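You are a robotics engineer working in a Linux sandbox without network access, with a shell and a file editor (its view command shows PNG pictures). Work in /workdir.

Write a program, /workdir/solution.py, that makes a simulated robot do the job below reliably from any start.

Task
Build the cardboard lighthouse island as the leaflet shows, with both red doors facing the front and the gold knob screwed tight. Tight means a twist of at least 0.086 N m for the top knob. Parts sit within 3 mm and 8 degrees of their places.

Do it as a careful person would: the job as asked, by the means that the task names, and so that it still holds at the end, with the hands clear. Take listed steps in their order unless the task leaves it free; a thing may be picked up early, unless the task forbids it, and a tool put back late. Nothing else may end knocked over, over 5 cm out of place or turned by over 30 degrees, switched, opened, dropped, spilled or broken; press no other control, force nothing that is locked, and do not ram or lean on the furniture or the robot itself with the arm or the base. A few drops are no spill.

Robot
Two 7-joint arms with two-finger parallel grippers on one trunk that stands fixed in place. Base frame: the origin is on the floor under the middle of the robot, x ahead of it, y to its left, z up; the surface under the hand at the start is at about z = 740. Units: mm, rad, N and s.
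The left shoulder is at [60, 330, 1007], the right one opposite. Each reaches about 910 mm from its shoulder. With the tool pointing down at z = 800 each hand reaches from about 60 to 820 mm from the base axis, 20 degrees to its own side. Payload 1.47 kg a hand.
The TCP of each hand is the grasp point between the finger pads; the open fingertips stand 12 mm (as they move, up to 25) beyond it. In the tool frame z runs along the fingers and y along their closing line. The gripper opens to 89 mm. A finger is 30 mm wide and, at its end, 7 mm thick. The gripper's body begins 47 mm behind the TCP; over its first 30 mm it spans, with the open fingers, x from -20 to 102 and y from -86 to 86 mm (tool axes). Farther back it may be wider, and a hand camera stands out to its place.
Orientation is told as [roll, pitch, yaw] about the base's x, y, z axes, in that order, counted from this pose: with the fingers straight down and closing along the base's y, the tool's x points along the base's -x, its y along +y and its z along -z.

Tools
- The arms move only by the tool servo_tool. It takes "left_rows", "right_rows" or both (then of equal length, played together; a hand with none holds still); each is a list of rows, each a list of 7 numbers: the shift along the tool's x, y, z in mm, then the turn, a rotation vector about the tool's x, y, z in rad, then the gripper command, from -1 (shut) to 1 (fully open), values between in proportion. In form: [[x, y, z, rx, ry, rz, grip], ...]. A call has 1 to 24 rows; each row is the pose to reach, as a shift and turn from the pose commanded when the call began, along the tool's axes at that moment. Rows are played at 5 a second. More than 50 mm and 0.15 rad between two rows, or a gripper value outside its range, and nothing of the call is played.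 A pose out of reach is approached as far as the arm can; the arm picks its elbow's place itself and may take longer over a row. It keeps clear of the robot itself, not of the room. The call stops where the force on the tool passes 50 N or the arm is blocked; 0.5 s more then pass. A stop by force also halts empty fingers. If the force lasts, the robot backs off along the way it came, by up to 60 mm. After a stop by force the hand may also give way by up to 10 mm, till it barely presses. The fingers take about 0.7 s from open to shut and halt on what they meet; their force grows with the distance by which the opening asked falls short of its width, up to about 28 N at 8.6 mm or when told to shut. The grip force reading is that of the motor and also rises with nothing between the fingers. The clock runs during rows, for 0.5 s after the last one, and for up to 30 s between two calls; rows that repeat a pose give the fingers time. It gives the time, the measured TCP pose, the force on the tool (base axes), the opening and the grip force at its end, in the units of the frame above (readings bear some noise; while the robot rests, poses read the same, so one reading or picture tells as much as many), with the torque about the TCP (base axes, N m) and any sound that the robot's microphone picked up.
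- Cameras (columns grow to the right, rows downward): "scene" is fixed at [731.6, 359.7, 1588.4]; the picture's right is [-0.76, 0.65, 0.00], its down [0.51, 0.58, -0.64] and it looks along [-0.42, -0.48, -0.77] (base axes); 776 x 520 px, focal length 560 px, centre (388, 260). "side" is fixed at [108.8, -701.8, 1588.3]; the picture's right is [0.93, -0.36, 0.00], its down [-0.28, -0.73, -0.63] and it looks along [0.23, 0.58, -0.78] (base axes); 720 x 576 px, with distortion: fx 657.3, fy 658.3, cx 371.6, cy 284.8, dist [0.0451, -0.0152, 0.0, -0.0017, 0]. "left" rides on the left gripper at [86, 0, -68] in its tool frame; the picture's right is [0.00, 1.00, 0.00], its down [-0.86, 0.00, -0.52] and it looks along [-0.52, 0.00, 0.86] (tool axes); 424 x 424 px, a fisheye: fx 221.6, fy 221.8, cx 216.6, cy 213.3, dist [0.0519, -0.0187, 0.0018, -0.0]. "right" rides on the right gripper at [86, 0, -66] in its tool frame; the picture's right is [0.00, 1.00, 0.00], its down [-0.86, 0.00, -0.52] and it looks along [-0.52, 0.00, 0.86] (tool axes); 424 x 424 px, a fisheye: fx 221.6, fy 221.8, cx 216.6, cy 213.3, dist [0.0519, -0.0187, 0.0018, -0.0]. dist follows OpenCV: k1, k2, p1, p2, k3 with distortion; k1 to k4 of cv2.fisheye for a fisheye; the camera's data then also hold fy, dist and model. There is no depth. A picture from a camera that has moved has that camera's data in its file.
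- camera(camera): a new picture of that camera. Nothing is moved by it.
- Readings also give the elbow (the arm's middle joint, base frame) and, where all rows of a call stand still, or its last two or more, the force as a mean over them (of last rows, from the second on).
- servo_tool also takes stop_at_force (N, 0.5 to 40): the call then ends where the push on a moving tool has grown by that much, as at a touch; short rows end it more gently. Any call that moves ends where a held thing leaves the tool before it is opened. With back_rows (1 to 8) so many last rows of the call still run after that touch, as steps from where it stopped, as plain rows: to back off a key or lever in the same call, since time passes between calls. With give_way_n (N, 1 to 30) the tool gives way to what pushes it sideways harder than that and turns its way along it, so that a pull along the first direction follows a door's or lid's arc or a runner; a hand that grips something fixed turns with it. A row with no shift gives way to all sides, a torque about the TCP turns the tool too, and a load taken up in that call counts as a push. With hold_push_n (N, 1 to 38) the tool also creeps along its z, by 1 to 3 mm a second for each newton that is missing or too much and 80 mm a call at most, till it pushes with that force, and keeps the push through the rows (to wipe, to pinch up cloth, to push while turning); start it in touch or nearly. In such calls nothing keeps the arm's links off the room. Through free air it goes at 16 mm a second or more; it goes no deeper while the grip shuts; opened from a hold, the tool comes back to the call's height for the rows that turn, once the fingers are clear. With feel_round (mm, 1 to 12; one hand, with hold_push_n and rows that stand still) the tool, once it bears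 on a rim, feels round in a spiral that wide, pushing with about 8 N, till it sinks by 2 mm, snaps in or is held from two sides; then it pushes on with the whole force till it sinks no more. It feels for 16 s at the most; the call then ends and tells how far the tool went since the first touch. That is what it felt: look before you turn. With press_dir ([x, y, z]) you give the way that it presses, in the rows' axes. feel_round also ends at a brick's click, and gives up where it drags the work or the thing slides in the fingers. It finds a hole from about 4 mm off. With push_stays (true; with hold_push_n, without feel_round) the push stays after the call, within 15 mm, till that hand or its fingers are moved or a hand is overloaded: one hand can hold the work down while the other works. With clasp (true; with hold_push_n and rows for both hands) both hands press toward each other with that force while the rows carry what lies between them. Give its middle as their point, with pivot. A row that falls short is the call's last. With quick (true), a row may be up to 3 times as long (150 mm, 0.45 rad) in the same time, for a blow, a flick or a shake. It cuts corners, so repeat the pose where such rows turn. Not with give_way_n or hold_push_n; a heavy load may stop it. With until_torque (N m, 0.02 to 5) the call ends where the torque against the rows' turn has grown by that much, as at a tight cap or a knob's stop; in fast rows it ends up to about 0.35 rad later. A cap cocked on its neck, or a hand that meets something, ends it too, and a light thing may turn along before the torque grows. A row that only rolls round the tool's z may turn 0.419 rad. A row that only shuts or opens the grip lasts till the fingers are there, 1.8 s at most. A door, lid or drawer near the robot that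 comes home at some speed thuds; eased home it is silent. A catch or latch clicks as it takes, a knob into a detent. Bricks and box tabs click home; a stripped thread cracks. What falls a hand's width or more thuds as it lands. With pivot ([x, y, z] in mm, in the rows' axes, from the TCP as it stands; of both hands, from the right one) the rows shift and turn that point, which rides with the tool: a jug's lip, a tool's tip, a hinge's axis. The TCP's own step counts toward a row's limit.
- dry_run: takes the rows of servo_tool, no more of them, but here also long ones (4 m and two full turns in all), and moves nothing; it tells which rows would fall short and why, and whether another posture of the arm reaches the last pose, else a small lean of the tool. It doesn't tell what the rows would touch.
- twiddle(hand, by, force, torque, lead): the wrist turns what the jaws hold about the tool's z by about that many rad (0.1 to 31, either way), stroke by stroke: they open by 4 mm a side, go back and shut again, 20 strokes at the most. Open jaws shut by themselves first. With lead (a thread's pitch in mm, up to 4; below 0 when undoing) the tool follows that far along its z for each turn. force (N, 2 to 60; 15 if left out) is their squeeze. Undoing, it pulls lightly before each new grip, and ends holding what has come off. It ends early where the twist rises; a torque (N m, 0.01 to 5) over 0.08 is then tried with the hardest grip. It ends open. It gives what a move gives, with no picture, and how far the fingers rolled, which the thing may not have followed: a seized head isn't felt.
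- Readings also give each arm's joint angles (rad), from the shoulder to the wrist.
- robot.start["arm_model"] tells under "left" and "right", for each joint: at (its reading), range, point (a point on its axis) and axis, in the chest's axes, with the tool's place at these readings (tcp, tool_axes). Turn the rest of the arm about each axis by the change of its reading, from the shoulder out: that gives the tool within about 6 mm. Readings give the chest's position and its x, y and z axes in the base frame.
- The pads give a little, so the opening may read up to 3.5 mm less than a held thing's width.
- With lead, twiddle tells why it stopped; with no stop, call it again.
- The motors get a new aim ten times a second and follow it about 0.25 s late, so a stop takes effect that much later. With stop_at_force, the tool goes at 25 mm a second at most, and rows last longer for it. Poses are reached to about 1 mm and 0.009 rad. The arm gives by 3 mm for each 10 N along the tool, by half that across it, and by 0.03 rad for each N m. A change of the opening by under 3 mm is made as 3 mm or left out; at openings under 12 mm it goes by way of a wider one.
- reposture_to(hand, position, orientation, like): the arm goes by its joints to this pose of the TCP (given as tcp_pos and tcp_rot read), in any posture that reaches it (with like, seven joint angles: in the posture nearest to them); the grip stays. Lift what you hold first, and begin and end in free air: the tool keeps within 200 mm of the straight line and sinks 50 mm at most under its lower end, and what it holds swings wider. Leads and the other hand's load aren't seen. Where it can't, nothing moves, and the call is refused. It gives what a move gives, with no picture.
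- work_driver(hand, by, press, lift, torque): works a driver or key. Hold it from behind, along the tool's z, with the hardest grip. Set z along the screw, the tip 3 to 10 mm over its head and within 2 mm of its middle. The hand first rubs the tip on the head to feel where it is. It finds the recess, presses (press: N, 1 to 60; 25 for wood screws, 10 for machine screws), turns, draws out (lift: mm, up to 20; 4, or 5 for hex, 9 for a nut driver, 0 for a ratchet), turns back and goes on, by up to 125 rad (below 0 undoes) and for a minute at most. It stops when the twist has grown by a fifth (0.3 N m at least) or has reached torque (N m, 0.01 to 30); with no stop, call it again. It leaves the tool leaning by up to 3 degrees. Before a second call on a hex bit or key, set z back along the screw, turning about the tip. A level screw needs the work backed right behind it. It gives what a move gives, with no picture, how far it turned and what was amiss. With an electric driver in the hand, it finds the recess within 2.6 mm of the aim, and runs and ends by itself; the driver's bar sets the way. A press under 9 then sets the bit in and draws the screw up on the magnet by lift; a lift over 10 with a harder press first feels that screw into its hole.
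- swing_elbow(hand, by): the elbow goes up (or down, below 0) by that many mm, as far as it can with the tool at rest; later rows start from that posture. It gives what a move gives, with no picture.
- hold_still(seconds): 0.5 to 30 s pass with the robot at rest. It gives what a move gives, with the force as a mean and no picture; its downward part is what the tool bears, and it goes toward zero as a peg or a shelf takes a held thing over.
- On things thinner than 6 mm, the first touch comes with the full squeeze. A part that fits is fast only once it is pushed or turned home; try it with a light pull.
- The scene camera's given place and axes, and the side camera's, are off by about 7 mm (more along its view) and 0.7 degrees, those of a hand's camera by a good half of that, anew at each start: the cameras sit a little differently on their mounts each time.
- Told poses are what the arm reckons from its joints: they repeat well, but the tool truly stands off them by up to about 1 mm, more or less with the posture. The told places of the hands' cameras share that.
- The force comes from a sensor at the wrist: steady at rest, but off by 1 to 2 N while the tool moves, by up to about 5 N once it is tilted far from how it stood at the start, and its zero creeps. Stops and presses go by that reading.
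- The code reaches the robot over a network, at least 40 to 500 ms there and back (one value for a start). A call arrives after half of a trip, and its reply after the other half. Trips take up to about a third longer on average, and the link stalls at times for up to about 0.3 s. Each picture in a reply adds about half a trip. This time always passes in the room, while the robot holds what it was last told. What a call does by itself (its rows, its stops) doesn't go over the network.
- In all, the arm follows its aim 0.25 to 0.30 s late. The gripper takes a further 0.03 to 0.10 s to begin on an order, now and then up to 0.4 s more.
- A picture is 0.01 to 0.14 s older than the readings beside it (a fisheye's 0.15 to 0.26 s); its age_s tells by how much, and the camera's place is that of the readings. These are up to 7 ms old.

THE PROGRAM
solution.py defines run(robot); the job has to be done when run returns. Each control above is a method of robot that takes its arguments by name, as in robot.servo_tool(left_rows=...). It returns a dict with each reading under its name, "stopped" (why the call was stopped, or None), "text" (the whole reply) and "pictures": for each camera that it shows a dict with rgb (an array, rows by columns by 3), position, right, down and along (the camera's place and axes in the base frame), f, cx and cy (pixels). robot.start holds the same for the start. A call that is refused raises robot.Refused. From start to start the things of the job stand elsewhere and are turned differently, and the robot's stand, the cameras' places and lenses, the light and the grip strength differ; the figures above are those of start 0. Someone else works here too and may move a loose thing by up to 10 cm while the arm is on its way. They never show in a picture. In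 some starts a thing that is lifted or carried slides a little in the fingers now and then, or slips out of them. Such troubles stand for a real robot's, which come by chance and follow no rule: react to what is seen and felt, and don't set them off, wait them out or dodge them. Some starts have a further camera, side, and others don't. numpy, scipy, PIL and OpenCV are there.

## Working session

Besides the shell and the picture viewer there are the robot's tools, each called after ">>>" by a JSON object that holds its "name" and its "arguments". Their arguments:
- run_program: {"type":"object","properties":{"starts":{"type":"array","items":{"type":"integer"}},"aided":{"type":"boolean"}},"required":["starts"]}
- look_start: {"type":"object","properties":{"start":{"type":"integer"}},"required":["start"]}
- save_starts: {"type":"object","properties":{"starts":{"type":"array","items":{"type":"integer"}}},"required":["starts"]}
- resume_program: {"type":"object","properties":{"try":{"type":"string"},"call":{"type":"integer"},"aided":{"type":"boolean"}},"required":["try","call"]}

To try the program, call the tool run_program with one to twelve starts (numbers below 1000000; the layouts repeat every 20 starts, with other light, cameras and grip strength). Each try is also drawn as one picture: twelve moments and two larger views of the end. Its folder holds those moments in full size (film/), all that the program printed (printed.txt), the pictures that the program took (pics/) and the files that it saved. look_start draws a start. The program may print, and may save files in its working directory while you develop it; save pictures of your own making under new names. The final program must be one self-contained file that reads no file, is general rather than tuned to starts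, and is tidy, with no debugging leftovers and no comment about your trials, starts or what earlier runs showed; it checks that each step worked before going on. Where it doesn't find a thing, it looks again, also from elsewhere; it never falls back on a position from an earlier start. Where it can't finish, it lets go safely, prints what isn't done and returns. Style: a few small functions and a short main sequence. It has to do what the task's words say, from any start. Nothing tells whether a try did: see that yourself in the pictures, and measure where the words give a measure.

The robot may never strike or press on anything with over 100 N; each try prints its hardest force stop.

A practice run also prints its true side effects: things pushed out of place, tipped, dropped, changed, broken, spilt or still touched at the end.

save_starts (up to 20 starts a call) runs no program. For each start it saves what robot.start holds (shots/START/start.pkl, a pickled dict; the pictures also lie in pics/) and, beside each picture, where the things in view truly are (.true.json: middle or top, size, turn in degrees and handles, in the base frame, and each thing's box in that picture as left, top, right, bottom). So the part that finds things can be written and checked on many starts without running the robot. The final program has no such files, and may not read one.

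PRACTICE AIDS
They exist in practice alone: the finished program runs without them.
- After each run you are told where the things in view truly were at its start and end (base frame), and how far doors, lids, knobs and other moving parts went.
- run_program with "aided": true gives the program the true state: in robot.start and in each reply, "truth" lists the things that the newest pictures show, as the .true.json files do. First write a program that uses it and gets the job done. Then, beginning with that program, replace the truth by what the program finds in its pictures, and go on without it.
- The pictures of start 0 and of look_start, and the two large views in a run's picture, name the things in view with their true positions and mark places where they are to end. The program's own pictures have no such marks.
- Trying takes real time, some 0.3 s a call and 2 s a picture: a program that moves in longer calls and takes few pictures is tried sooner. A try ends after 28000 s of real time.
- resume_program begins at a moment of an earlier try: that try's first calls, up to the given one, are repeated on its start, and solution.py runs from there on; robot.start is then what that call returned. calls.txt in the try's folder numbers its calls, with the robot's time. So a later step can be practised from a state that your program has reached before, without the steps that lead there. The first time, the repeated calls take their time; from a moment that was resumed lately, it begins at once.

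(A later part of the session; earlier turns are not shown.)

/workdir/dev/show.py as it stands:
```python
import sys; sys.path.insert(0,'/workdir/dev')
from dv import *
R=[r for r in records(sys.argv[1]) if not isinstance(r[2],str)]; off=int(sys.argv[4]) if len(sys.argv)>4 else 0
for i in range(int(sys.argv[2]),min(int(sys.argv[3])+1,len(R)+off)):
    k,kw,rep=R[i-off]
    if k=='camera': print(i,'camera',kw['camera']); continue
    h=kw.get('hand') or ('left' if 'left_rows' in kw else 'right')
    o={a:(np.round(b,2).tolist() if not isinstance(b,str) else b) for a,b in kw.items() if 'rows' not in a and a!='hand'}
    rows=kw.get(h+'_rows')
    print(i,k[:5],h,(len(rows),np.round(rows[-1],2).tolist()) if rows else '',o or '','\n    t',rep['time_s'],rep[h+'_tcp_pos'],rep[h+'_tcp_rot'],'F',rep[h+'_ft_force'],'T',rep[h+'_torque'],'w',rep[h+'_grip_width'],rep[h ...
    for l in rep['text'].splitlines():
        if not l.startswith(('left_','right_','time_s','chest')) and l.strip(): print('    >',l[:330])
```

```bash
cd /workdir/runs/032_start104; cat states.txt | tail -8; grep -n "== \|Trouble\|seated\|plan \|drag\|new sail" log.txt | sed -n '/== sail/,/== fir/p' | cut -c1-200
```

```text
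8 341
7 361
6 382
5 1104
4 1122
3 1143
2 1165
1 1187
200:== sail 382 934
204:   plan None right cost -0.1 match 0.43 lean 3 wound 96 [ 0.  0. 79.] [ 624.5 -323.6  798.2] tilt 3
218:      seated 0.03 [-0.29 -0.08 -0.85] [ 0.86 -0.97  0.67]
220:      seated 0.01 [-0.68  0.15 -3.4 ] [-4.03  0.28 -3.4 ]
222:      seated 0.01 [-0.02 -0.42 -3.25] [-1.48 -3.89 -1.66]
224:      seated 0.04 [-0.12 -0.42  1.02] [-3.01  0.85  0.98]
225:Trouble with the sail: the sail is not at its place.
227:      seated 0.01 [-0.95  0.07 -4.34] [-4.    1.32 -3.37]
231:      new sail 0.28 [ 461.47 -134.93  778.35] 38
237:      new sail 0.28 [ 460.62 -127.09  777.25] 32
239:Trouble with the sail: the sail is no longer where it was.
241:      new sail 0.36 [ 462.12 -147.77  763.58] 145
243:      seated 0.04 [ 0.45 -0.27  0.3 ] [ 1.63 -0.32  4.98]
245:   plan hand_over right cost 0.2 match 0.44 lean 24 wound 294 [-7. -0. 14.] [ 462.9 -149.5  762.4] tilt 144
257:      seated 0.14 [-0.04 -0.06 -0.03] [ 1.44 -0.95 -1.98]
259:      seated 0.00 [-0.52  0.27 -3.45] [-4.14  1.09 -4.27]
261:      seated 0.00 [-0.86  0.01 -3.63] [-4.34  0.71 -4.03]
263:      seated 0.01 [-0.19 -0.3   0.75] [-1.57  1.13  0.32]
264:Trouble with the sail: the sail is not at its place.
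266:      seated 0.00 [-0.43 -0.28  1.33] [-0.92  0.23 -4.65]
269:      new sail 0.34 [ 459.45 -134.88  778.2 ] 37
275:      new sail 0.28 [ 460.41 -135.06  779.87] 35
277:      new sail 0.27 [ 459.31 -136.38  780.27] 35
278:   plan None right cost 0.5 match 0.27 lean 20 wound 112 [-16.  -0.  78.] [ 459.3 -136.4  780.3] tilt 35
342:Trouble with the sail: the sail doesn't go on.
344:Trouble with the sail: the right hand didn't arrive (out of reach).
390:      seated 0.00 [-0.31  0.26  0.15] [ 1.71 -0.97  0.06]
392:      seated 0.00 [-0.01 -0.07 -4.61] [ 1.18 -1.41 -5.45]
394:      seated 0.04 [-0.17 -0.16  1.13] [ 0.1   0.91 -0.23]
396:      seated 0.03 [-0.17  0.22 -5.86] [ 1.44 -0.04 -4.47]
397:Trouble with the sail: the sail is not at its place.
399:      seated 0.03 [-0.57 -0.15 -1.31] [-4.62  0.43 -2.64]
402:      new sail 0.36 [492.19 -55.8  784.14] 105
408:      new sail 0.38 [491.21 -55.22 783.74] 103
410:      new sail 0.26 [492.32 -55.35 785.13] 108
411:   plan hand_over right cost -0.2 match 0.26 lean 12 wound 98 [-7. -0. 14.] [492.3 -55.3 785.1] tilt 108
413:Trouble with the sail: the fingers did not close on the sail.
415:      seated 0.02 [ 0.23 -0.42  0.81] [-2.06 -0.85  1.55]
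417:      new sail 0.44 [493.06 -53.78 786.52] 85
418:   drag right [493.06 -53.78 814.18] [ 13.52 -32.65   0.  ] [-0.  0.  0.]
419:Trouble with the sail: the sail had to be drawn into the open.
421:      new sail 0.48 [497.46 -65.32 776.2 ] 83
423:      seated 0.00 [0.17 0.19 1.06] [ 3.03 -0.51  6.13]
425:Trouble with the sail: no hand reaches the sail.
427:      seated 0.00 [-0.2  -0.26 -1.78] [1.88 1.41 2.17]
430:      new sail 0.51 [498.72 -65.28 776.24] 83
437:Trouble with the sail: no hand reaches the sail.
439:      seated 0.07 [ 0.03 -0.37 -4.24] [1.75 1.88 3.45]
442:      new sail 0.52 [498.8  -65.4  776.93] 82
449:Trouble with the sail: no hand reaches the sail.
451:      seated 0.09 [-0.1  -0.39  5.67] [ 2.63 -2.56  1.49]
454:      new sail 0.57 [498.39 -65.78 773.72] 89
461:   plan hand_over right cost 4.6 match 0.52 lean 2 wound 89 [ 8.  0. 24.] [497.8 -65.8 771.8] tilt 89
470:      seated 0.29 [-0.07  0.14  0.26] [ 3.47 -0.06  0.58]
472:      seated 0.60 [-0.02  0.86  2.09] [ 2.65 -1.79  0.3 ]
473:== cottage roof 1104 2585
475:   plan None right cost 1.4 match 0.52 lean 0 wound 189 [ 0. -0. 27.] [ 565.7 -260.6  756.2] tilt 0
481:      seated 0.53 [0.25 0.38 0.46] [ 0.29 -0.09 -0.05]
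482:== fir tree 1122 2621
```

```bash
cd /workdir/runs/032_start104; ls; ls film | head -20; tail -30 printed.txt | cut -c1-250
```

```text
calls.txt
film
film.png
log.txt
pics
printed.txt
rec.pkl
solution.py
state_1.pkl
state_10.pkl
state_11.pkl
state_12.pkl
state_13.pkl
state_14.pkl
state_15.pkl
state_16.pkl
state_17.pkl
state_18.pkl
state_19.pkl
state_2.pkl
state_20.pkl
state_3.pkl
state_4.pkl
state_5.pkl
state_6.pkl
state_7.pkl
state_8.pkl
state_9.pkl
states.txt
00_0s.png
01_48s.png
02_142s.png
03_238s.png
04_384s.png
05_592s.png
06_934s.png
07_1155s.png
08_1444s.png
09_1776s.png
10_2357s.png
11_2807s.png
Trouble with the gallery disc: the gallery disc is no longer where it was.
Trouble with the sail: the sail is not at its place.
Trouble with the sail: the sail is no longer where it was.
Trouble with the sail: the sail is not at its place.
Trouble with the sail: the sail doesn't go on.
Trouble with the sail: the right hand didn't arrive (out of reach).
Trouble with the sail: the sail is not at its place.
Trouble with the sail: the fingers did not close on the sail.
Trouble with the sail: the sail had to be drawn into the open.
Trouble with the sail: no hand reaches the sail.
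Trouble with the sail: no hand reaches the sail.
Trouble with the sail: no hand reaches the sail.
The lighthouse island is built.
```

```bash
cd /workdir/dev; cat t32.py; sed -n 461,473p ../runs/032_start104/log.txt | cut -c1-200; python3 t32.py 032_start104 1085 1122
```

```text
from dv import *
run=sys.argv[1]; t,=state(f'{run}/state_20.pkl'); V=run_views(run,t); a,b=int(sys.argv[2]),int(sys.argv[3]); ims=[]
n=int(sys.argv[4]) if len(sys.argv)>4 else 4
for i,h,v in V:
    if a<=i<=b:
        im=v.rgb.clip(0,255).astype(np.uint8)[:,:,::-1].copy()[100:400,62:362]; im=cv2.resize(im,(380,380),interpolation=cv2.INTER_CUBIC); cv2.putText(im,f'{i} {h}',(3,15),0,.5,(0,255,255),1); ims.append(im)
sheet('/workdir/v/a.png',ims[:16],n)
   plan hand_over right cost 4.6 match 0.52 lean 2 wound 89 [ 8.  0. 24.] [497.8 -65.8 771.8] tilt 89
      grip 6 5.8 27.1 [-0.4, 0.7, -0.1]
      held 0.50/0.58 [-0.7 -0.1 -0.  -0.4  5.5 -1. ] 5.8
      offered 0.17 [-1.4  -1.93  3.24] [45, 47] 172 208
      grip 6 6.1 26.9 [0.5, -1.0, -1.4]
      held 0.57/0.57 [ 0.4  0.7  0.2 -0.6  0.2  0.4] 6.1
      board 0.72 n 797 [ 0.24 -0.74 -0.34] [-2.24  2.71  2.43]
      push left -0.7 lowest -1.0 meets 15.6 [0.19 0.22] [0.9, -1.2, -1.1]
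      board 0.71 n 899 [0.14 0.12 0.19] [-1.6   3.41 -0.31]
      seated 0.29 [-0.07  0.14  0.26] [ 3.47 -0.06  0.58]
      board 0.65 n 1259 [-0.15  0.18  0.84] [-3.74  4.   -1.01]
      seated 0.60 [-0.02  0.86  2.09] [ 2.65 -1.79  0.3 ]
== cottage roof 1104 2585
```

View /workdir/v/a.png

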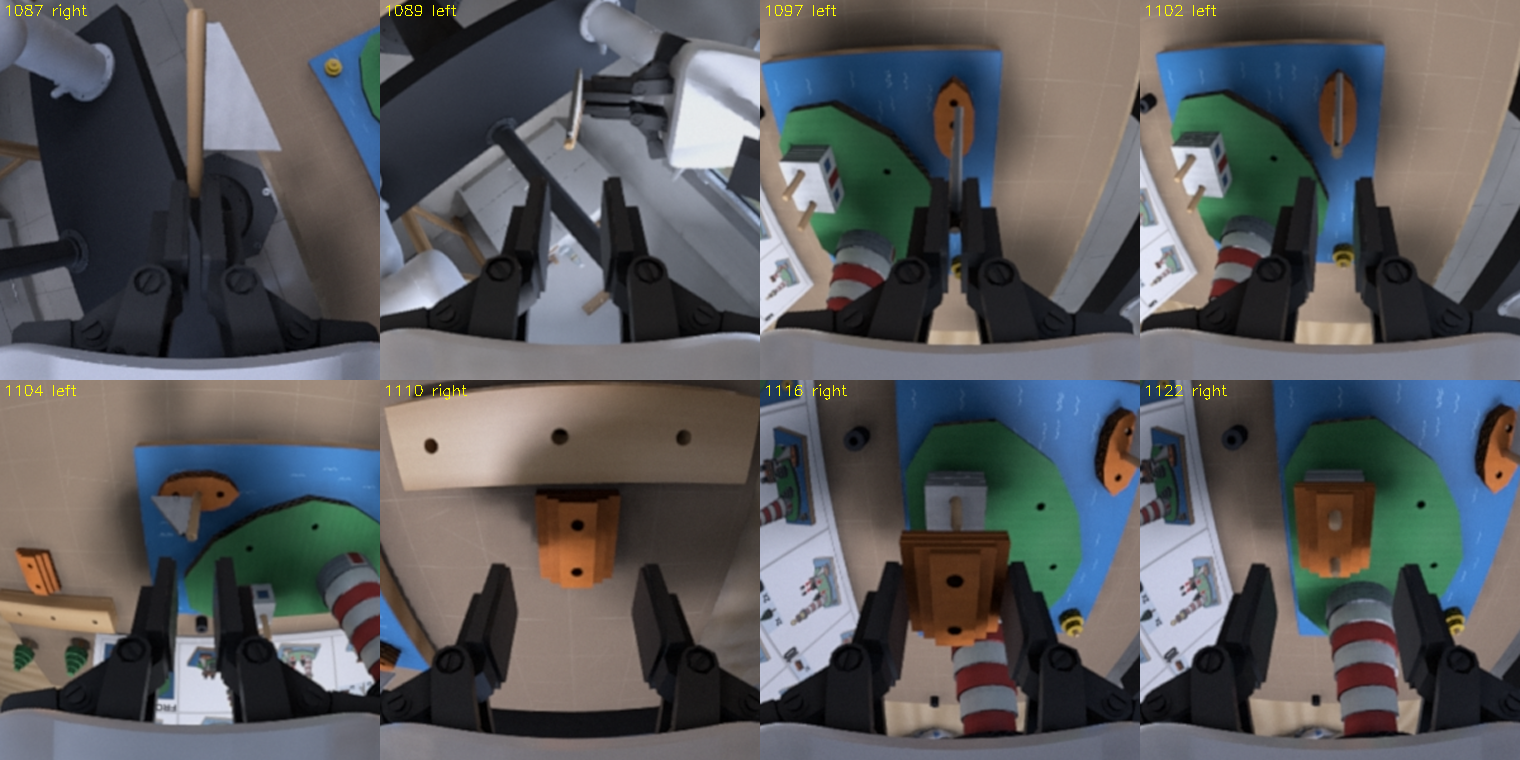

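```bash
cd /workdir/runs/032_start104; sed -n 204,300p log.txt | grep -v "board\|again" | cut -c1-170; cd ../../dev; cat ed.py; cat dv.py | head -60
```

```text
   plan None right cost -0.1 match 0.43 lean 3 wound 96 [ 0.  0. 79.] [ 624.5 -323.6  798.2] tilt 3
      grip 6 6.1 27.1 [-0.6, 0.5, -0.1]
      weight 0.1
      held 0.56/0.56 [-0.8  0.5 -0.8  0.2  0.1  0. ] 6.1
      push left 10.3 lowest -1.0 meets 15.6 [0.47 0.45] [-1.2, -0.8, 3.9]
      held 0.54/0.54 [ 0.1  0.   0.1  0.1  0.1 -0. ] 6.1
      stuck at 10.9 > 10.1 meets 15.6 [0.72 0.15]
      push left 10.4 lowest -1.0 meets 15.6 [-0.58  0.13] [-0.5, -0.4, 4.0]
      held 0.54/0.54 [-0.1 -0.  -0.1  0.1  0.2 -0. ] 6.1
      stuck at 10.4 > 10.7 meets 15.6 [-0.24 -0.06]
      seated 0.03 [-0.29 -0.08 -0.85] [ 0.86 -0.97  0.67]
      seated 0.01 [-0.68  0.15 -3.4 ] [-4.03  0.28 -3.4 ]
      seated 0.01 [-0.02 -0.42 -3.25] [-1.48 -3.89 -1.66]
      seated 0.04 [-0.12 -0.42  1.02] [-3.01  0.85  0.98]
Trouble with the sail: the sail is not at its place.
      seated 0.01 [-0.95  0.07 -4.34] [-4.    1.32 -3.37]
      new chimney pot 0.47 [593.35 324.56 757.17] 0
      new sail 0.28 [ 461.47 -134.93  778.35] 38
      new sail 0.28 [ 460.62 -127.09  777.25] 32
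Trouble with the sail: the sail is no longer where it was.
      new sail 0.36 [ 462.12 -147.77  763.58] 145
      seated 0.04 [ 0.45 -0.27  0.3 ] [ 1.63 -0.32  4.98]
   plan hand_over right cost 0.2 match 0.44 lean 24 wound 294 [-7. -0. 14.] [ 462.9 -149.5  762.4] tilt 144
      grip 6 6.1 27.6 [-0.3, 0.7, -0.2]
      held 0.55/0.59 [-0.   0.3 -0.   0.5  5.  -1. ] 6.1
      offered 0.00 [-1.17 -0.43 -0.42] [60, 55] 135 135
      grip 6 6.1 27.0 [1.1, -0.4, -1.1]
      held 0.50/0.50 [ 1.   0.7  1.  -0.3  0.3  0. ] 6.1
      push left 12.7 lowest -1.0 meets 15.6 [ 0.58 -0.73] [0.5, -0.3, 4.2]
      held 0.48/0.50 [ 4.8 -0.1  4.8  0.9  2.5 -0. ] 6.1
      stuck at 9.0 > 0.8 meets 15.6 [-0.58  1.58]
      seated 0.14 [-0.04 -0.06 -0.03] [ 1.44 -0.95 -1.98]
      seated 0.00 [-0.52  0.27 -3.45] [-4.14  1.09 -4.27]
      seated 0.00 [-0.86  0.01 -3.63] [-4.34  0.71 -4.03]
      seated 0.01 [-0.19 -0.3   0.75] [-1.57  1.13  0.32]
Trouble with the sail: the sail is not at its place.
      seated 0.00 [-0.43 -0.28  1.33] [-0.92  0.23 -4.65]
      new sail 0.34 [ 459.45 -134.88  778.2 ] 37
      new sail 0.28 [ 460.41 -135.06  779.87] 35
      new sail 0.27 [ 459.31 -136.38  780.27] 35
   plan None right cost 0.5 match 0.27 lean 20 wound 112 [-16.  -0.  78.] [ 459.3 -136.4  780.3] tilt 35
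      grip 6 6.1 26.9 [-0.3, 0.8, -0.1]
      held 0.44/0.44 [-0.5  0.6 -0.3  0.3  0.2 -0.1] 6.1
      push left 15.4 lowest -1.0 meets 15.6 [ 0.1  -0.18] [0.2, 1.3, 3.2]
      held 0.39/0.39 [-6.   0.  -4.3  0.2  1.5 -0.3] 6.1
      stuck at 17.6 > 15.6 meets 15.6 [-0.52  6.08]
      push left 16.1 lowest -1.0 meets 15.6 [0.44 0.65] [-0.7, 0.4, 5.0]
      held 0.43/0.43 [ 0.  -0.1  0.  -0.1  0.  -0.2] 6.1
      stuck at 15.5 > 15.6 meets 15.6 [0.54 0.63]
      push left 15.7 lowest -1.0 meets 15.6 [ 0.17 -0.11] [-1.3, -0.1, 5.1]
      held 0.38/0.38 [ 0.2  0.3  0.2 -0.6  0.1 -0.1] 6.1
      stuck at 15.7 > 15.6 meets 15.6 [0.44 0.24]
      push left 15.5 lowest -1.0 meets 15.6 [1.05 0.61] [-2.2, -0.5, 5.0]
      held 0.39/0.39 [-0.   0.1 -0.  -0.2 -0.1  0. ] 6.1
      stuck at 15.7 > 15.6 meets 15.6 [0.69 1.28]
      push left 15.6 lowest -1.0 meets 15.6 [0.73 0.56] [-0.9, -0.2, 5.5]
      held 0.39/0.39 [ 0.  -0.1  0.  -0.   0.1 -0.1] 6.1
def sub(p,a,b):
    p='/workdir/dev/src/'+p; s=open(p).read(); assert s.count(a)==1,(p,a,s.count(a)); open(p,'w').write(s.replace(a,b))
def cut(p,a,b,new):
    p='/workdir/dev/src/'+p; s=open(p).read(); i=s.index(a); j=s.index(b,i) if b else len(s); open(p,'w').write(s[:i]+new+s[j:])
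# dev helpers
import sys,pickle,json,glob,time; sys.path.insert(0,'/workdir/dev')
from sol import *
np.set_printoptions(precision=2,suppress=True,linewidth=190)
Step.__new__.__defaults__ = (0, 0)
def truth(s):
    out={}
    for f in glob.glob(f'/workdir/shots/{s%20}/pics/*.true.json'):
        for t in json.load(open(f))['things']: out[(t['name'],tuple(t['centre']))]=t
    return list(out.values())
SURV={0:'010',10:'010',12:'010',1:'011',3:'011',4:'011',11:'012',14:'012',19:'012'}
def survey(s):
    import os
    c=f'/tmp/surv{s}.pkl'
    if not os.path.exists(c):
        d=pickle.load(open(f'/workdir/runs/{SURV[s]}_start{s}/survey.pkl','rb')); o=[]
        for n,(board,l) in d.items():
            mount=l[0][2]
            if SURV[s]=='010': mount=up(board[2,3]-749)@mount; board=up(749-board[2,3])@board
            views=[View(p,t,mount,OPEN) for p,t,_ in l]
            pl=lambda x:[inv(v.tool@mount@frame(x[:3],x[3:6]))@board@frame(x[6:9],x[9:]) for v in views]
            x,sup=fit([(v,BASE,()) for v in views],pl,[3,3,3,.01,.01,.01,3,3,.1 if SURV[s]=='010' else 3,.001,.001,.02],(4,3,2,1.5,1.5))
            mount=mount@frame(x[:3],x[3:6]); board=board@frame(x[6:9],x[9:]); print(s,n,board[:3,3],turn_of(board)*1000,round(sup.mean(),2))
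            o+=[(p,t,mount) for p,t,_ in l]
        pickle.dump((board,o),open(c,'wb'))
    board,o=pickle.load(open(c,'rb'))
    return board,[View(p,t,m,OPEN) for p,t,m in o]
def records(run):
    f=open(f'/workdir/runs/{run}/rec.pkl','rb'); o=[]
    while True:
        try: o.append(pickle.load(f))
        except EOFError: return o
def overlay(view,items,z=3,centre=None,size=120):
    im=cv2.resize(view.rgb.clip(0,255).astype(np.uint8)[:,:,::-1],None,fx=z,fy=z,interpolation=cv2.INTER_CUBIC)
    for sh,T in items:
        pts,_=sh.outline(apply(inv(T),view.camera[:3,3]),max(1.2,norm(T[:3,3]-view.camera[:3,3])/90))
        for u in (view.pixels(apply(T,pts))+.5)*z-.5: cv2.circle(im,tuple(np.round(u).astype(int)),1 if z>3 else 0,(255,0,255),-1)
    if centre is not None:
        c=np.clip(view.pixels(np.array([centre]))[0].astype(int),size//2,424-size//2)*z; h=size*z//2; im=im[c[1]-h:c[1]+h,c[0]-h:c[0]+h]
    return im
def sheet(f,ims,n):
    ims=list(ims)
    while len(ims)%n: ims.append(ims[0]*0)
    cv2.imwrite(f,np.vstack([np.hstack(ims[i:i+n]) for i in range(0,len(ims),n)]))
def state(path):
    n,t,more=pickle.load(open('/workdir/runs/'+path,'rb'))
    for x in t.loose+[m for m in more if isinstance(m,Thing)]: x.part=PARTS[x.name]
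    t.steps=leaflet_steps()[-len(t.steps):]
    for h in t.hands: h.shunned=[]
    return (t,*more)
def run_views(run,table,off=0):
    """(call, hand, View) of each picture of a run"""
    R=[r for r in records(run) if not isinstance(r[2],str)]; op={'left':OPEN,'right':OPEN}; out=[]
    for i,(k,kw,rep) in enumerate(R):
        if k=='camera':
            if kw['camera'] not in op: continue
            h=table.hands[kw['camera']=='right']; p=rep['pictures'][h.name]
            out.append((i+off,h.name,View(p,camera_frame(p)@inv(h.told_mount),h.mount,op[h.name],getattr(h,"tan",None))))
        elif 'left_grip_width' in rep: op={n:rep[n+'_grip_width'] for n in op}
    return out
```

```bash
cd /workdir/runs; for d in 02[2-9]_* 03*; do [ -f $d/log.txt ] || continue; echo "$d: $(grep -c Trouble $d/log.txt) | $(grep 'Trouble' $d/log.txt | sed 's/Trouble with the //; s/: the [a-z]* [a-z]* [a-z]* is/: is/' | cut -c1-55 | uniq -c | sed 's/^ *//' | tr '\n' ';' | cut -c1-420) $(tail -1 $d/log.txt | cut -c1-30)"; done
```

```text
022_start3: 0 |  The lighthouse island is built
023_start3: 0 |  The lighthouse island is built
024_start21: 9 | 1 tower foot: the tower foot is no longer where it was.;1 tower foot: the left hand didn't arrive (out of reach).;1 tower foot: the tower foot is nowhere to be seen.;1 tower foot: the right hand didn't arrive (out of reach);2 tower foot: the tower foot is nowhere to be seen.;3 tower foot: the left hand didn't arrive (out of reach).; Stopping. Not done: tower foot
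024_start24: 9 | 1 tower foot: the tower foot is not at its place.;8 tower foot: the left hand didn't arrive (out of reach).; Stopping. Not done: tower foot
024_start25: 9 | 1 tower foot: the tower foot is not at its place.;1 tower foot: the tower foot is nowhere to be seen.;7 tower foot: no door is seen on the tower foot.; Stopping. Not done: tower foot
024_start30: 9 | 1 tower foot: the tower foot is not at its place.;8 tower foot: the tower foot is nowhere to be seen.; Stopping. Not done: tower foot
024_start31: 9 | 1 tower foot: the tower foot is not at its place.;8 tower foot: the tower foot is nowhere to be seen.; Stopping. Not done: tower foot
024_start32: 4 | 1 tower foot: the left hand didn't arrive (out of reach).;1 boat: the left hand didn't arrive (out of reach).;2 chimney pot: the right hand didn't arrive (out of reach; The lighthouse island is built
025_start41: 11 | 1 tower foot: the right hand didn't arrive (out of reach);1 tower foot: the base is no longer where it was.;9 tower roof: no grasp reaches the tower roof.; Stopping. Not done: tower roof
025_start44: 9 | 9 cottage: the cottage's door doesn't face the front.; Stopping. Not done: cottage, s
025_start45: 4 | 1 middle white drum: the middle white drum doesn't go on.;1 cottage: the cottage is not at its place.;1 cottage: the cottage is nowhere to be seen.;1 fir tree: the fir tree slipped out.; The lighthouse island is built
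025_start50: 9 | 1 cottage: the cottage is no longer where it was.;8 cottage: the cottage's door doesn't face the front.; Stopping. Not done: cottage, s
025_start51: 13 | 1 middle red drum: is no longer where it was.;2 cottage: the cottage's door doesn't face the front.;10 chimney pot: no grasp reaches the chimney pot.; Stopping. Not done: chimney po
025_start53: 9 | 1 sail: the sail slipped out.;1 sail: the sail is no longer where it was.;7 sail: no grasp reaches the sail.; Stopping. Not done: sail, cott
025_start55: 0 |        stuck at 4.9 > 6.8 meets
025_start56: 9 | 9 cottage: the cottage's door doesn't face the front.; Stopping. Not done: cottage, s
026_start0: 0 |   across [ 446.04  -88.61 1040.
027_start61: 12 | 1 large white drum: the large white drum slipped out.;1 middle red drum: the middle red drum slipped out.;1 small white drum: the small white drum slipped out.;1 tower roof: the tower roof had to be moved to a freer s;1 gold knob: the gold knob slipped out.;1 boat: the boat slipped out.;2 fir tree: the fir tree slipped out.;1 chimney pot: the fingers met something beside the chimn;1 chimney pot: the right hand didn't The lighthouse island is built
027_start62: 12 | 1 large white drum: the large white drum slipped out.;1 middle white drum: the middle white drum slipped out.;1 lantern drum: the lantern drum slipped out.;1 gold knob: the gold knob slipped out.;8 gold knob: the gold knob is nowhere to be seen.; Stopping. Not done: gold knob,
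027_start63: 11 | 1 large white drum: the large white drum slipped out.;1 middle red drum: the middle red drum slipped out.;1 gold knob: the gold knob is no longer where it was.;1 gold knob: the gold knob slipped out.;7 gold knob: no grasp reaches the gold knob.; Stopping. Not done: gold knob,
027_start64: 9 | 1 tower foot: the tower foot slipped out.;8 tower foot: no door is seen on the tower foot.; Stopping. Not done: tower foot
027_start66: 13 | 1 tower foot: the tower foot is no longer where it was.;1 large white drum: the large white drum slipped out.;1 small white drum: the small white drum slipped out.;1 lantern drum: the lantern drum slipped out.;9 tower roof: the tower roof had to be moved to a freer s; Stopping. Not done: tower roof
027_start67: 12 | 1 lantern drum: the lantern drum is no longer where it wa;1 buoy: the buoy slipped out.;1 boat: the boat slipped out.;1 fir tree: the fir tree slipped out.;8 fir tree: the fir tree is no longer where it was.; Stopping. Not done: fir tree, 
027_start68: 18 | 1 large white drum: the large white drum slipped out.;1 large red drum: the large red drum slipped out.;1 middle red drum: the middle red drum slipped out.;1 gallery disc: the gallery disc slipped out.;2 gallery disc: the gallery disc is nowhere to be seen.;1 gallery disc: the fingers did not close on the gallery ;1 gallery disc: the gallery disc is not at its place.;1 lantern drum: the lantern drum slipped out.;1 co Stopping. Not done: cottage, s
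027_start69: 9 | 1 tower foot: the tower foot slipped out.;1 middle white drum: is no longer where it was.;1 middle red drum: the middle red drum slipped out.;1 small white drum: the small white drum slipped out.;1 gold knob: the gold knob slipped out.;1 gold knob: no grasp reaches the gold knob.;1 cottage roof: the cottage roof slipped out.;1 chimney pot: the chimney pot slipped out.;1 chimney pot: no grasp reaches the chimney pot.; The lighthouse island is built
027_start71: 17 | 1 tower foot: the tower foot slipped out.;1 small white drum: the small white drum slipped out.;1 lantern drum: the lantern drum slipped out.;1 gold knob: the gold knob slipped out.;1 gold knob: no grasp reaches the gold knob.;1 cottage: the cottage slipped out.;1 cottage roof: the cottage roof slipped out.;1 chimney pot: the chimney pot slipped out.;9 chimney pot: no grasp reaches the chimney pot.; Stopping. Not done: chimney po
027_start74: 10 | 1 large white drum: the large white drum slipped out.;1 middle red drum: the middle red drum slipped out.;8 middle red drum: is nowhere to be seen.; Stopping. Not done: middle red
027_start77: 14 | 1 middle red drum: is no longer where it was.;1 small white drum: the small white drum slipped out.;1 gallery disc: the gallery disc slipped out.;1 gold knob: the gold knob slipped out.;1 buoy: the buoy slipped out.;1 sail: the sail slipped out.;1 sail: the sail is no longer where it was.;1 sail: no grasp reaches the sail.;1 sail: the fingers did not close on the sail.;4 sail: no grasp reaches the sail.;1 sail: the f Stopping. Not done: sail, cott
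027_start78: 0 |     calibration [0.83 0.88 0.92
028_start80: 1 | 1 gallery disc: the gallery disc slipped out.; The lighthouse island is built
028_start81: 17 | 2 tower foot: the tower foot cannot be set as it is held.;6 middle red drum: the middle red drum cannot be set as i;8 tower roof: the tower roof had to be drawn into the ope;1 chimney pot: the chimney pot slipped out.; The lighthouse island is built
028_start86: 0 |  The lighthouse island is built
028_start93: 0 |  The lighthouse island is built
028_start95: 4 | 1 large red drum: is no longer where it was.;1 cottage: the cottage had to be moved to a freer spot.;2 cottage: the cottage is no longer where it was.; The lighthouse island is built
028_start97: 2 | 2 chimney pot: the chimney pot had to be drawn into the o; The lighthouse island is built
028_start98: 12 | 3 sail: the sail is no longer where it was.;9 sail: no hand reaches the sail.; Stopping. Not done: sail, cott
028_start99: 1 | 1 small red drum: is no longer where it was.; The lighthouse island is built
029_start63: 3 | 1 lantern drum: the lantern drum slipped out.;1 lantern drum: the lantern drum had to be drawn into the;1 cottage roof: the cottage roof slipped out.; The lighthouse island is built
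029_start64: 14 | 1 large white drum: the large white drum slipped out.;1 large red drum: the large red drum slipped out.;1 middle white drum: the middle white drum slipped out.;1 middle red drum: the middle red drum slipped out.;1 small red drum: the small red drum slipped out.;1 tower roof: the tower roof slipped out.;1 boat: the boat slipped out.;1 cottage roof: the cottage roof slipped out.;1 fir tree: the fir tree slipped out.;1  The lighthouse island is built
029_start67: 18 | 1 large red drum: the large red drum slipped out.;1 middle white drum: the middle white drum slipped out.;1 middle red drum: the middle red drum slipped out.;2 small red drum: the small red drum slipped out.;1 cottage roof: the cottage roof slipped out.;2 fir tree: the fir tree slipped out.;1 chimney pot: the chimney pot slipped out.;1 chimney pot: the chimney pot had to be moved to a freer;2 chimney pot: the fingers The lighthouse island is built
029_start68: 20 | 1 tower foot: the tower foot slipped out.;1 tower foot: the tower foot had to be moved to a freer s;1 large red drum: the large red drum slipped out.;1 middle white drum: the middle white drum slipped out.;1 middle red drum: the middle red drum slipped out.;1 buoy: the buoy slipped out.;1 chimney pot: the chimney pot slipped out.;2 chimney pot: no hand reaches the chimney pot.;9 chimney pot: the chimney pot is no lon Stopping. Not done: chimney po
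029_start71: 18 | 1 large white drum: the large white drum slipped out.;1 middle red drum: the middle red drum slipped out.;1 small red drum: is no longer where it was.;1 lantern drum: the lantern drum slipped out.;1 gold knob: the gold knob slipped out.;1 cottage: the cottage slipped out.;1 sail: the sail slipped out.;1 sail: the sail is not at its place.;2 sail: no hand reaches the sail.;2 sail: the sail is no longer where it was.;1 Stopping. Not done: sail, cott
029_start77: 4 | 1 large white drum: the large white drum slipped out.;1 gallery disc: the gallery disc slipped out.;1 lantern drum: the lantern drum slipped out.;1 cottage: the cottage is no longer where it was.; The lighthouse island is built
029_start97: 12 | 1 sail: the base is no longer where it was.;1 sail: the base is nowhere to be seen.;1 sail: the sail is no longer where it was.;1 sail: the sail is nowhere to be seen.;1 sail: the sail is no longer where it was.;6 sail: the sail is nowhere to be seen.;1 sail: the sail is no longer where it was.; Stopping. Not done: sail, cott
029_start98: 12 | 1 sail: the base is no longer where it was.;1 sail: the right hand didn't arrive (out of reach).;1 sail: the sail is no longer where it was.;9 sail: the fingers did not close on the sail.; Stopping. Not done: sail, cott
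030_start98: 0 |  The lighthouse island is built
031_start97: 1 | 1 chimney pot: the chimney pot had to be drawn into the o; The lighthouse island is built
032_start100: 2 | 1 large red drum: the fingers met something beside the la;1 large red drum: is no longer where it was.; The lighthouse island is built
032_start101: 1 | 1 large red drum: the large red drum slipped out.; The lighthouse island is built
032_start102: 1 | 1 middle white drum: the middle white drum slipped out.; The lighthouse island is built
032_start103: 8 | 1 middle red drum: is no longer where it was.;1 cottage roof: the cottage roof slipped out.;1 cottage roof: the fingers met something beside the cott;2 cottage roof: the cottage roof is no longer where it wa;1 cottage roof: the cottage roof doesn't go on.;1 cottage roof: the base is no longer where it was.;1 fir tree: the fir tree is no longer where it was.; The lighthouse island is built
032_start104: 12 | 1 gallery disc: the gallery disc is no longer where it wa;1 sail: the sail is not at its place.;1 sail: the sail is no longer where it was.;1 sail: the sail is not at its place.;1 sail: the sail doesn't go on.;1 sail: the right hand didn't arrive (out of reach).;1 sail: the sail is not at its place.;1 sail: the fingers did not close on the sail.;1 sail: the sail had to be drawn into the open.;3 sail: no hand reaches  The lighthouse island is built
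032_start105: 17 | 1 large white drum: the large white drum slipped out.;1 cottage roof: the cottage roof slipped out.;2 fir tree: the fir tree is not at its place.;13 fir tree: the fir tree is nowhere to be seen.; Stopping. Not done: fir tree, 
032_start106: 0 |  The lighthouse island is built
032_start107: 0 |  The lighthouse island is built
```

```bash
cd /workdir/runs; for d in 02[4-9]_* 03*; do [ -f $d/log.txt ] || continue; echo "$d $(sed -n '/== sail/,/== cottage roof/p' $d/log.txt | grep 'plan \|push left\|held' | head -4 | awk '/plan/{printf "%s %s m%s z%s| ", $2,$3,$7,$0~/\]/?"":""} /push left/{printf "push %s ", $3} /held/{printf "%s ", $0}' | sed 's/  */ /g' | cut -c1-200)"; done
```

```text
024_start21 
024_start24 
024_start25 
024_start30 
024_start31 
024_start32 right cost mlean z| held 0.74/0.74 [-0.2 0.4 -0.2 -0.1 0.2 0. ] 6.0 push 0.8 
025_start41 
025_start44 
025_start45 right cost mlean z| held 0.64/0.64 [ 0.1 -0.3 0.1 -0.4 -0. -0. ] 5.9 push 0.9 
025_start50 
025_start51 right cost mlean z| held 0.59/0.59 [-0.9 0.1 -0.9 -0.4 0.5 0. ] 6.0 push 14.0 held 0.65/0.65 [ 0.1 -0.1 0.1 -0.1 0.5 -0. ] 6.0 
025_start53 right cost mlean z| via rest right [-0.62 -0.36 1.01 2.49 0.39 0.88 -1.44] stopped in row 11 (right hand): the held thing left the tool; the commanded pose is now the measured one 
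025_start55 
025_start56 
026_start0 
027_start61 None right m0.47 z| held 0.62/0.62 [ 0.8 0.7 0.9 0.6 -0.4 0. ] 6.1 push 14.6 held 0.55/0.55 [ 0.1 0. 0.1 0.5 -0.1 0. ] 6.1 
027_start62 
027_start63 
027_start64 
027_start66 
027_start67 None right m0.52 z| held 0.79/0.79 [-0.1 0.1 -0.1 0. -0.2 0. ] 5.9 push 0.0 
027_start68 
027_start69 None right m0.46 z| held 0.66/0.66 [-0.6 0.5 -0.6 0.2 -0.1 0. ] 5.9 push -1.0 
027_start71 None right m0.47 z| held 0.67/0.67 [-0.3 0.5 -0.4 0.2 0.3 0. ] 6.0 push -0.3 
027_start74 
027_start77 None right m0.42 z| set_down right m0.29 z| hand_over right m0.31 z| 
027_start78 
028_start80 None right m0.49 z| held 0.72/0.72 [-0. -0.2 -0. -0.4 0.1 -0. ] 5.9 push -0.6 
028_start81 None right m0.49 z| held 0.64/0.64 [ 0.1 0.2 0.1 0.1 -0.4 0. ] 6.0 push -0.3 
028_start86 None right m0.50 z| held 0.69/0.69 [ 0.1 0.6 0.1 0.4 -0.4 0. ] 6.0 push 14.9 held 0.69/0.69 [-0. -0.1 -0. 0.3 -0.2 -0. ] 6.0 
028_start93 None right m0.49 z| held 0.68/0.68 [-0.4 -0.3 -0.4 -0.2 -0.2 -0. ] 6.1 push 14.6 held 0.62/0.62 [ 0. -0.1 0.1 0.3 -0.1 0. ] 6.1 
028_start95 None right m0.53 z| held 0.71/0.71 [ 0.3 0.1 0.3 0.1 -0.3 0. ] 5.9 push 15.4 held 0.75/0.75 [ 0.1 -0.1 0.1 -0. -0.1 0. ] 5.9 
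028_start97 None right m0.46 z| held 0.58/0.58 [0.1 0.5 0.1 0.3 0.4 0. ] 6.0 push 0.5 
028_start98 
028_start99 None right m0.50 z| held 0.68/0.68 [ 0.1 -0. 0.1 -0.1 -0.1 0. ] 5.9 push 14.7 held 0.57/0.57 [ 0.4 -0.1 0.4 -0.2 0.1 0. ] 5.9 
029_start63 None right m0.53 z| held 0.67/0.67 [ 0.4 0.2 0.4 0.1 -0.1 0. ] 6.0 push 0.4 
029_start64 None right m0.48 z| held 0.69/0.69 [ 0.5 0.7 0.5 0.7 -0.7 0. ] 5.9 push -0.5 
029_start67 None right m0.52 z| held 0.60/0.65 [-0.4 0.1 -0.4 -0.2 8.3 0. ] 5.9 held 0.72/0.72 [ 0.1 -0. 0.1 -0.1 0.2 0. ] 5.9 push 14.9 
029_start68 None right m0.49 z| held 0.74/0.74 [ 0.3 0.8 0.3 0.5 -0.4 0. ] 6.0 push -0.4 
029_start71 None right m0.46 z| hand_over right m0.50 z| held 0.52/0.52 [-0.1 0.9 -0. -0. 0.3 0.1] 5.7 held 0.49/0.49 [-0.2 0.4 -0.2 0.2 0.5 0.4] 6.0 
029_start77 None right m0.44 z| held 0.81/0.81 [ 0.1 0.8 0.1 0.4 -0.2 0. ] 5.9 push 0.9 
029_start97 None right m0.48 z| held 0.33/0.47 [-6.3 0.6 -6.8 0.7 -2.3 0.1] 6.0 
029_start98 None right m0.45 z| held 0.44/0.47 [ -2.8 0.1 -3.2 0.2 -11.9 0. ] 6.1 held 0.53/0.57 [ -2.2 -0.3 -4. -0.2 -12.7 1. ] 6.1 held 0.69/0.69 [ 0.1 0.1 0.2 0.3 -0. 0.2] 6.1 
030_start98 None right m0.44 z| held 0.72/0.72 [-0.2 0.1 -0.3 0. -0.2 0. ] 6.1 push 15.7 held 0.74/0.74 [ 0.1 -0.1 0.1 0.2 0.1 -0. ] 6.1 
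031_start97 None right m0.49 z| held 0.60/0.60 [-0.2 0.5 -0.2 0.4 0.3 0. ] 6.0 push 1.0 
032_start100 None right m0.45 z| held 0.64/0.64 [-0.3 0.4 -0.3 0.4 -0.5 0. ] 5.9 push 14.1 held 0.57/0.57 [-0.2 -0. -0.2 0.3 0.1 -0. ] 5.9 
032_start101 None right m0.44 z| held 0.71/0.71 [ 0.9 0.4 0.8 0.3 -0.1 0. ] 6.1 push -0.3 
032_start102 None right m0.45 z| held 0.67/0.67 [-0.3 0.7 -0.3 0.3 0. 0. ] 6.1 push -0.3 
032_start103 None right m0.48 z| held 0.69/0.69 [-0.4 0.4 -0.4 0.3 -0.6 0. ] 6.0 push -1.1 
032_start104 None right m0.43 z| held 0.56/0.56 [-0.8 0.5 -0.8 0.2 0.1 0. ] 6.1 push 10.3 held 0.54/0.54 [ 0.1 0. 0.1 0.1 0.1 -0. ] 6.1 
032_start105 None right m0.41 z| held 0.66/0.66 [ 0.5 0.2 0.6 -0.1 -0.7 0. ] 6.0 push 0.0 
032_start106 None right m0.44 z| held 0.79/0.79 [-0.3 0.8 -0.3 0.7 -0.5 0. ] 6.0 push -0.4 
032_start107 None right m0.45 z| held 0.70/0.70 [-0.8 0.7 -0.8 0.3 -0.9 0. ] 6.0 push 15.5 held 0.76/0.76 [-0.1 -0. -0.1 0.3 -0.1 0. ] 6.0 
```

```bash
cd /workdir/dev; python3 t32.py 032_start104 383 410; python3 show.py 032_start104 383 408 | cut -c1-220
```

```text
383 servo right (10, [0.88, -0.44, -219.9, 0.0, -0.0, 0.0, 1.0])  
    t 937.2 [482.8, -40.4, 1061.3] [-0.002, 0.004, 0.012] F [-0.5, 0.4, -0.4] T [-0.05, -0.11, 0.03] w 89.0 0.1
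    > right joints allow a turn about the tool's z of: [5.585, -0.524]
384 repos right  {'position': [625.69, -322.84, 1061.17], 'orientation': [0.0, 0.0, -3.12], 'like': [0.16, 0.0, 0.0, 1.7, 0.0, 1.3, -0.01]} 
    t 940.7 [625.7, -322.8, 1060.9] [0.002, 0.0, -3.117] F [-0.6, 0.1, 0.0] T [-0.01, -0.11, 0.02] w 89.0 0.2
385 servo right (9, [-0.3, -0.19, 201.3, 0.0, -0.0, 0.0, 1.0])  
    t 943.2 [625.3, -322.2, 859.8] [0.002, 0.0, -3.115] F [-0.3, 0.4, -0.4] T [-0.06, -0.07, 0.01] w 89.0 0.2
    > right joints allow a turn about the tool's z of: [3.665, -3.665]
386 camera right
387 servo right (15, [0.08, 0.92, 0.28, 0.0, 0.0, -1.57, 1.0])  
    t 947.0 [626.0, -323.5, 859.7] [-0.002, 0.003, -1.548] F [-0.7, -0.1, -0.3] T [0.02, -0.12, 0.01] w 89.0 0.0
    > right joints allow a turn about the tool's z of: [5.236, -2.094]
388 camera right
389 servo right (5, [15.05, -0.27, 0.25, -0.01, 0.05, 0.1, -0.64])  
    t 950.0 [625.2, -308.2, 859.6] [0.003, 0.056, -1.644] F [-0.5, 0.4, -0.6] T [-0.04, -0.09, 0.01] w 15.7 0.1
    > right joints allow a turn about the tool's z of: [5.061, -2.094]
390 servo right (5, [-1.74, 0.14, 26.61, 0.0, -0.0, -0.0, -0.64]) {'stop_at_force': 5} 
    t 951.9 [625.3, -308.4, 832.6] [0.002, 0.056, -1.644] F [-0.3, 0.4, -0.2] T [-0.05, -0.06, 0.02] w 15.7 0.0
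    > right joints allow a turn about the tool's z of: [5.061, -2.094]
391 hold_ right  {'seconds': 2} 
    t 954.5 [625.4, -308.4, 832.8] [0.003, 0.056, -1.644] F [-0.4, 0.5, -0.2] T [-0.06, -0.08, 0.01] w 15.7 0.1
392 servo right (2, [-0.0, 0.0, 0.0, 0.0, -0.0, -0.0, -0.97])  
    t 955.7 [625.3, -308.4, 832.8] [0.002, 0.056, -1.644] F [-0.6, 0.5, -0.1] T [-0.06, -0.08, 0.01] w 6.1 27.1
    > right joints allow a turn about the tool's z of: [5.061, -2.094]
393 servo right (8, [4.38, 0.06, -8.87, 0.0, -0.06, -0.0, -0.97])  
    t 957.9 [625.6, -304.6, 841.8] [-0.003, 0.0, -1.644] F [-0.4, 0.4, -0.4] T [-0.03, -0.08, 0.02] w 6.1 27.4
    > right joints allow a turn about the tool's z of: [5.061, -2.094]
394 hold_ right  {'seconds': 2} 
    t 960.4 [625.5, -304.6, 841.7] [-0.003, 0.0, -1.644] F [-0.7, 0.5, -0.3] T [-0.05, -0.13, 0.02] w 6.1 26.5
395 servo right (5, [-0.0, -0.09, -24.0, 0.0, -0.0, 0.0, -0.97])  
    t 962.0 [625.1, -304.8, 866.2] [-0.003, 0.0, -1.644] F [-0.7, 0.1, -0.5] T [0.0, -0.14, 0.01] w 6.1 26.6
    > right joints allow a turn about the tool's z of: [5.061, -2.094]
396 servo right (11, [209.39, -180.85, -16.89, -0.0, 0.0, -0.09, -0.97])  
    t 964.9 [460.3, -82.7, 883.1] [0.004, 0.0, -1.555] F [-0.3, 0.1, -0.3] T [-0.01, -0.07, 0.02] w 6.1 27.1
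    > right joints allow a turn about the tool's z of: [4.014, -2.094]
397 camera right
398 servo right (3, [0.77, -0.8, 11.5, -0.0, -0.0, -0.0, -0.97])  
    t 966.5 [460.1, -81.8, 871.3] [0.002, 0.0, -1.555] F [0.0, 0.2, -0.6] T [-0.03, -0.02, 0.01] w 6.1 26.9
    > right joints allow a turn about the tool's z of: [4.014, -2.094]
399 servo right (16, [-0.14, -0.62, 24.7, -0.0, -0.0, -0.0, -0.97]) {'stop_at_force': 3.0} 
    t 969.9 [459.9, -81.7, 858.1] [0.011, 0.002, -1.547] F [-0.5, -0.1, 0.4] T [0.0, -0.07, 0.02] w 6.1 26.9
    > right joints allow a turn about the tool's z of: [4.014, -2.094]
    > stopped in row 14 (right hand): the force on the tool changed by as much as was asked; the commanded pose now lies on the row's line, as far along as the tool got
400 servo right (6, [-0.0, -0.0, 0.0, -0.0, 0.0, 0.0, -0.97]) {'hold_push_n': 4.0, 'press_dir': [-0.0, -0.01, 1.0]} 
    t 971.8 [460.0, -81.5, 857.9] [0.011, 0.002, -1.547] F [-1.2, -0.8, 3.9] T [-0.02, -0.02, 0.03] w 6.1 27.0
    > right joints allow a turn about the tool's z of: [4.014, -2.094]
401 camera right
402 servo right (5, [0.26, -0.64, 11.14, 0.0, -0.01, 0.0, -0.97]) {'stop_at_force': 3.5} 
    t 973.4 [459.1, -81.2, 858.2] [0.011, -0.007, -1.555] F [-0.3, 0.1, 1.0] T [-0.04, -0.09, 0.02] w 6.1 27.3
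    > right joints allow a turn about the tool's z of: [4.014, -2.793]
    > stopped in row 3 (right hand): the force on the tool changed by as much as was asked; the commanded pose now lies on the row's line, as far along as the tool got
403 servo right (6, [0.0, 0.0, 0.0, -0.0, -0.0, 0.0, -0.97]) {'hold_push_n': 4.5, 'press_dir': [0.01, -0.01, 1.0]} 
    t 975.2 [458.9, -81.1, 858.1] [0.012, -0.007, -1.555] F [-0.5, -0.4, 4.0] T [-0.05, -0.09, 0.02] w 6.1 27.1
    > right joints allow a turn about the tool's z of: [4.014, -2.793]
404 camera right
405 servo right (2, [0.0, 0.0, 0.0, -0.0, -0.0, 0.0, -0.64])  
    t 976.8 [459.1, -81.0, 856.1] [0.004, -0.008, -1.555] F [-0.3, 0.2, -0.2] T [-0.03, -0.06, 0.0] w 16.0 0.1
    > right joints allow a turn about the tool's z of: [4.014, -2.793]
406 servo right (4, [-0.4, 0.2, -50.0, 0.0, -0.0, 0.0, -0.64])  
    t 978.2 [458.6, -81.2, 906.2] [0.005, -0.008, -1.555] F [-0.4, 0.1, -0.1] T [-0.01, -0.09, 0.01] w 16.0 0.1
    > right joints allow a turn about the tool's z of: [4.014, -2.094]
407 camera right
408 servo right (15, [-0.8, 1.43, 5.13, -0.0, 0.01, -1.55, -0.64])  
    t 982.1 [459.9, -82.0, 900.2] [0.003, -0.002, 0.003] F [-0.2, 0.2, -0.2] T [-0.02, -0.04, 0.02] w 16.0 0.1
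    > right joints allow a turn about the tool's z of: [5.585, -0.524]
```

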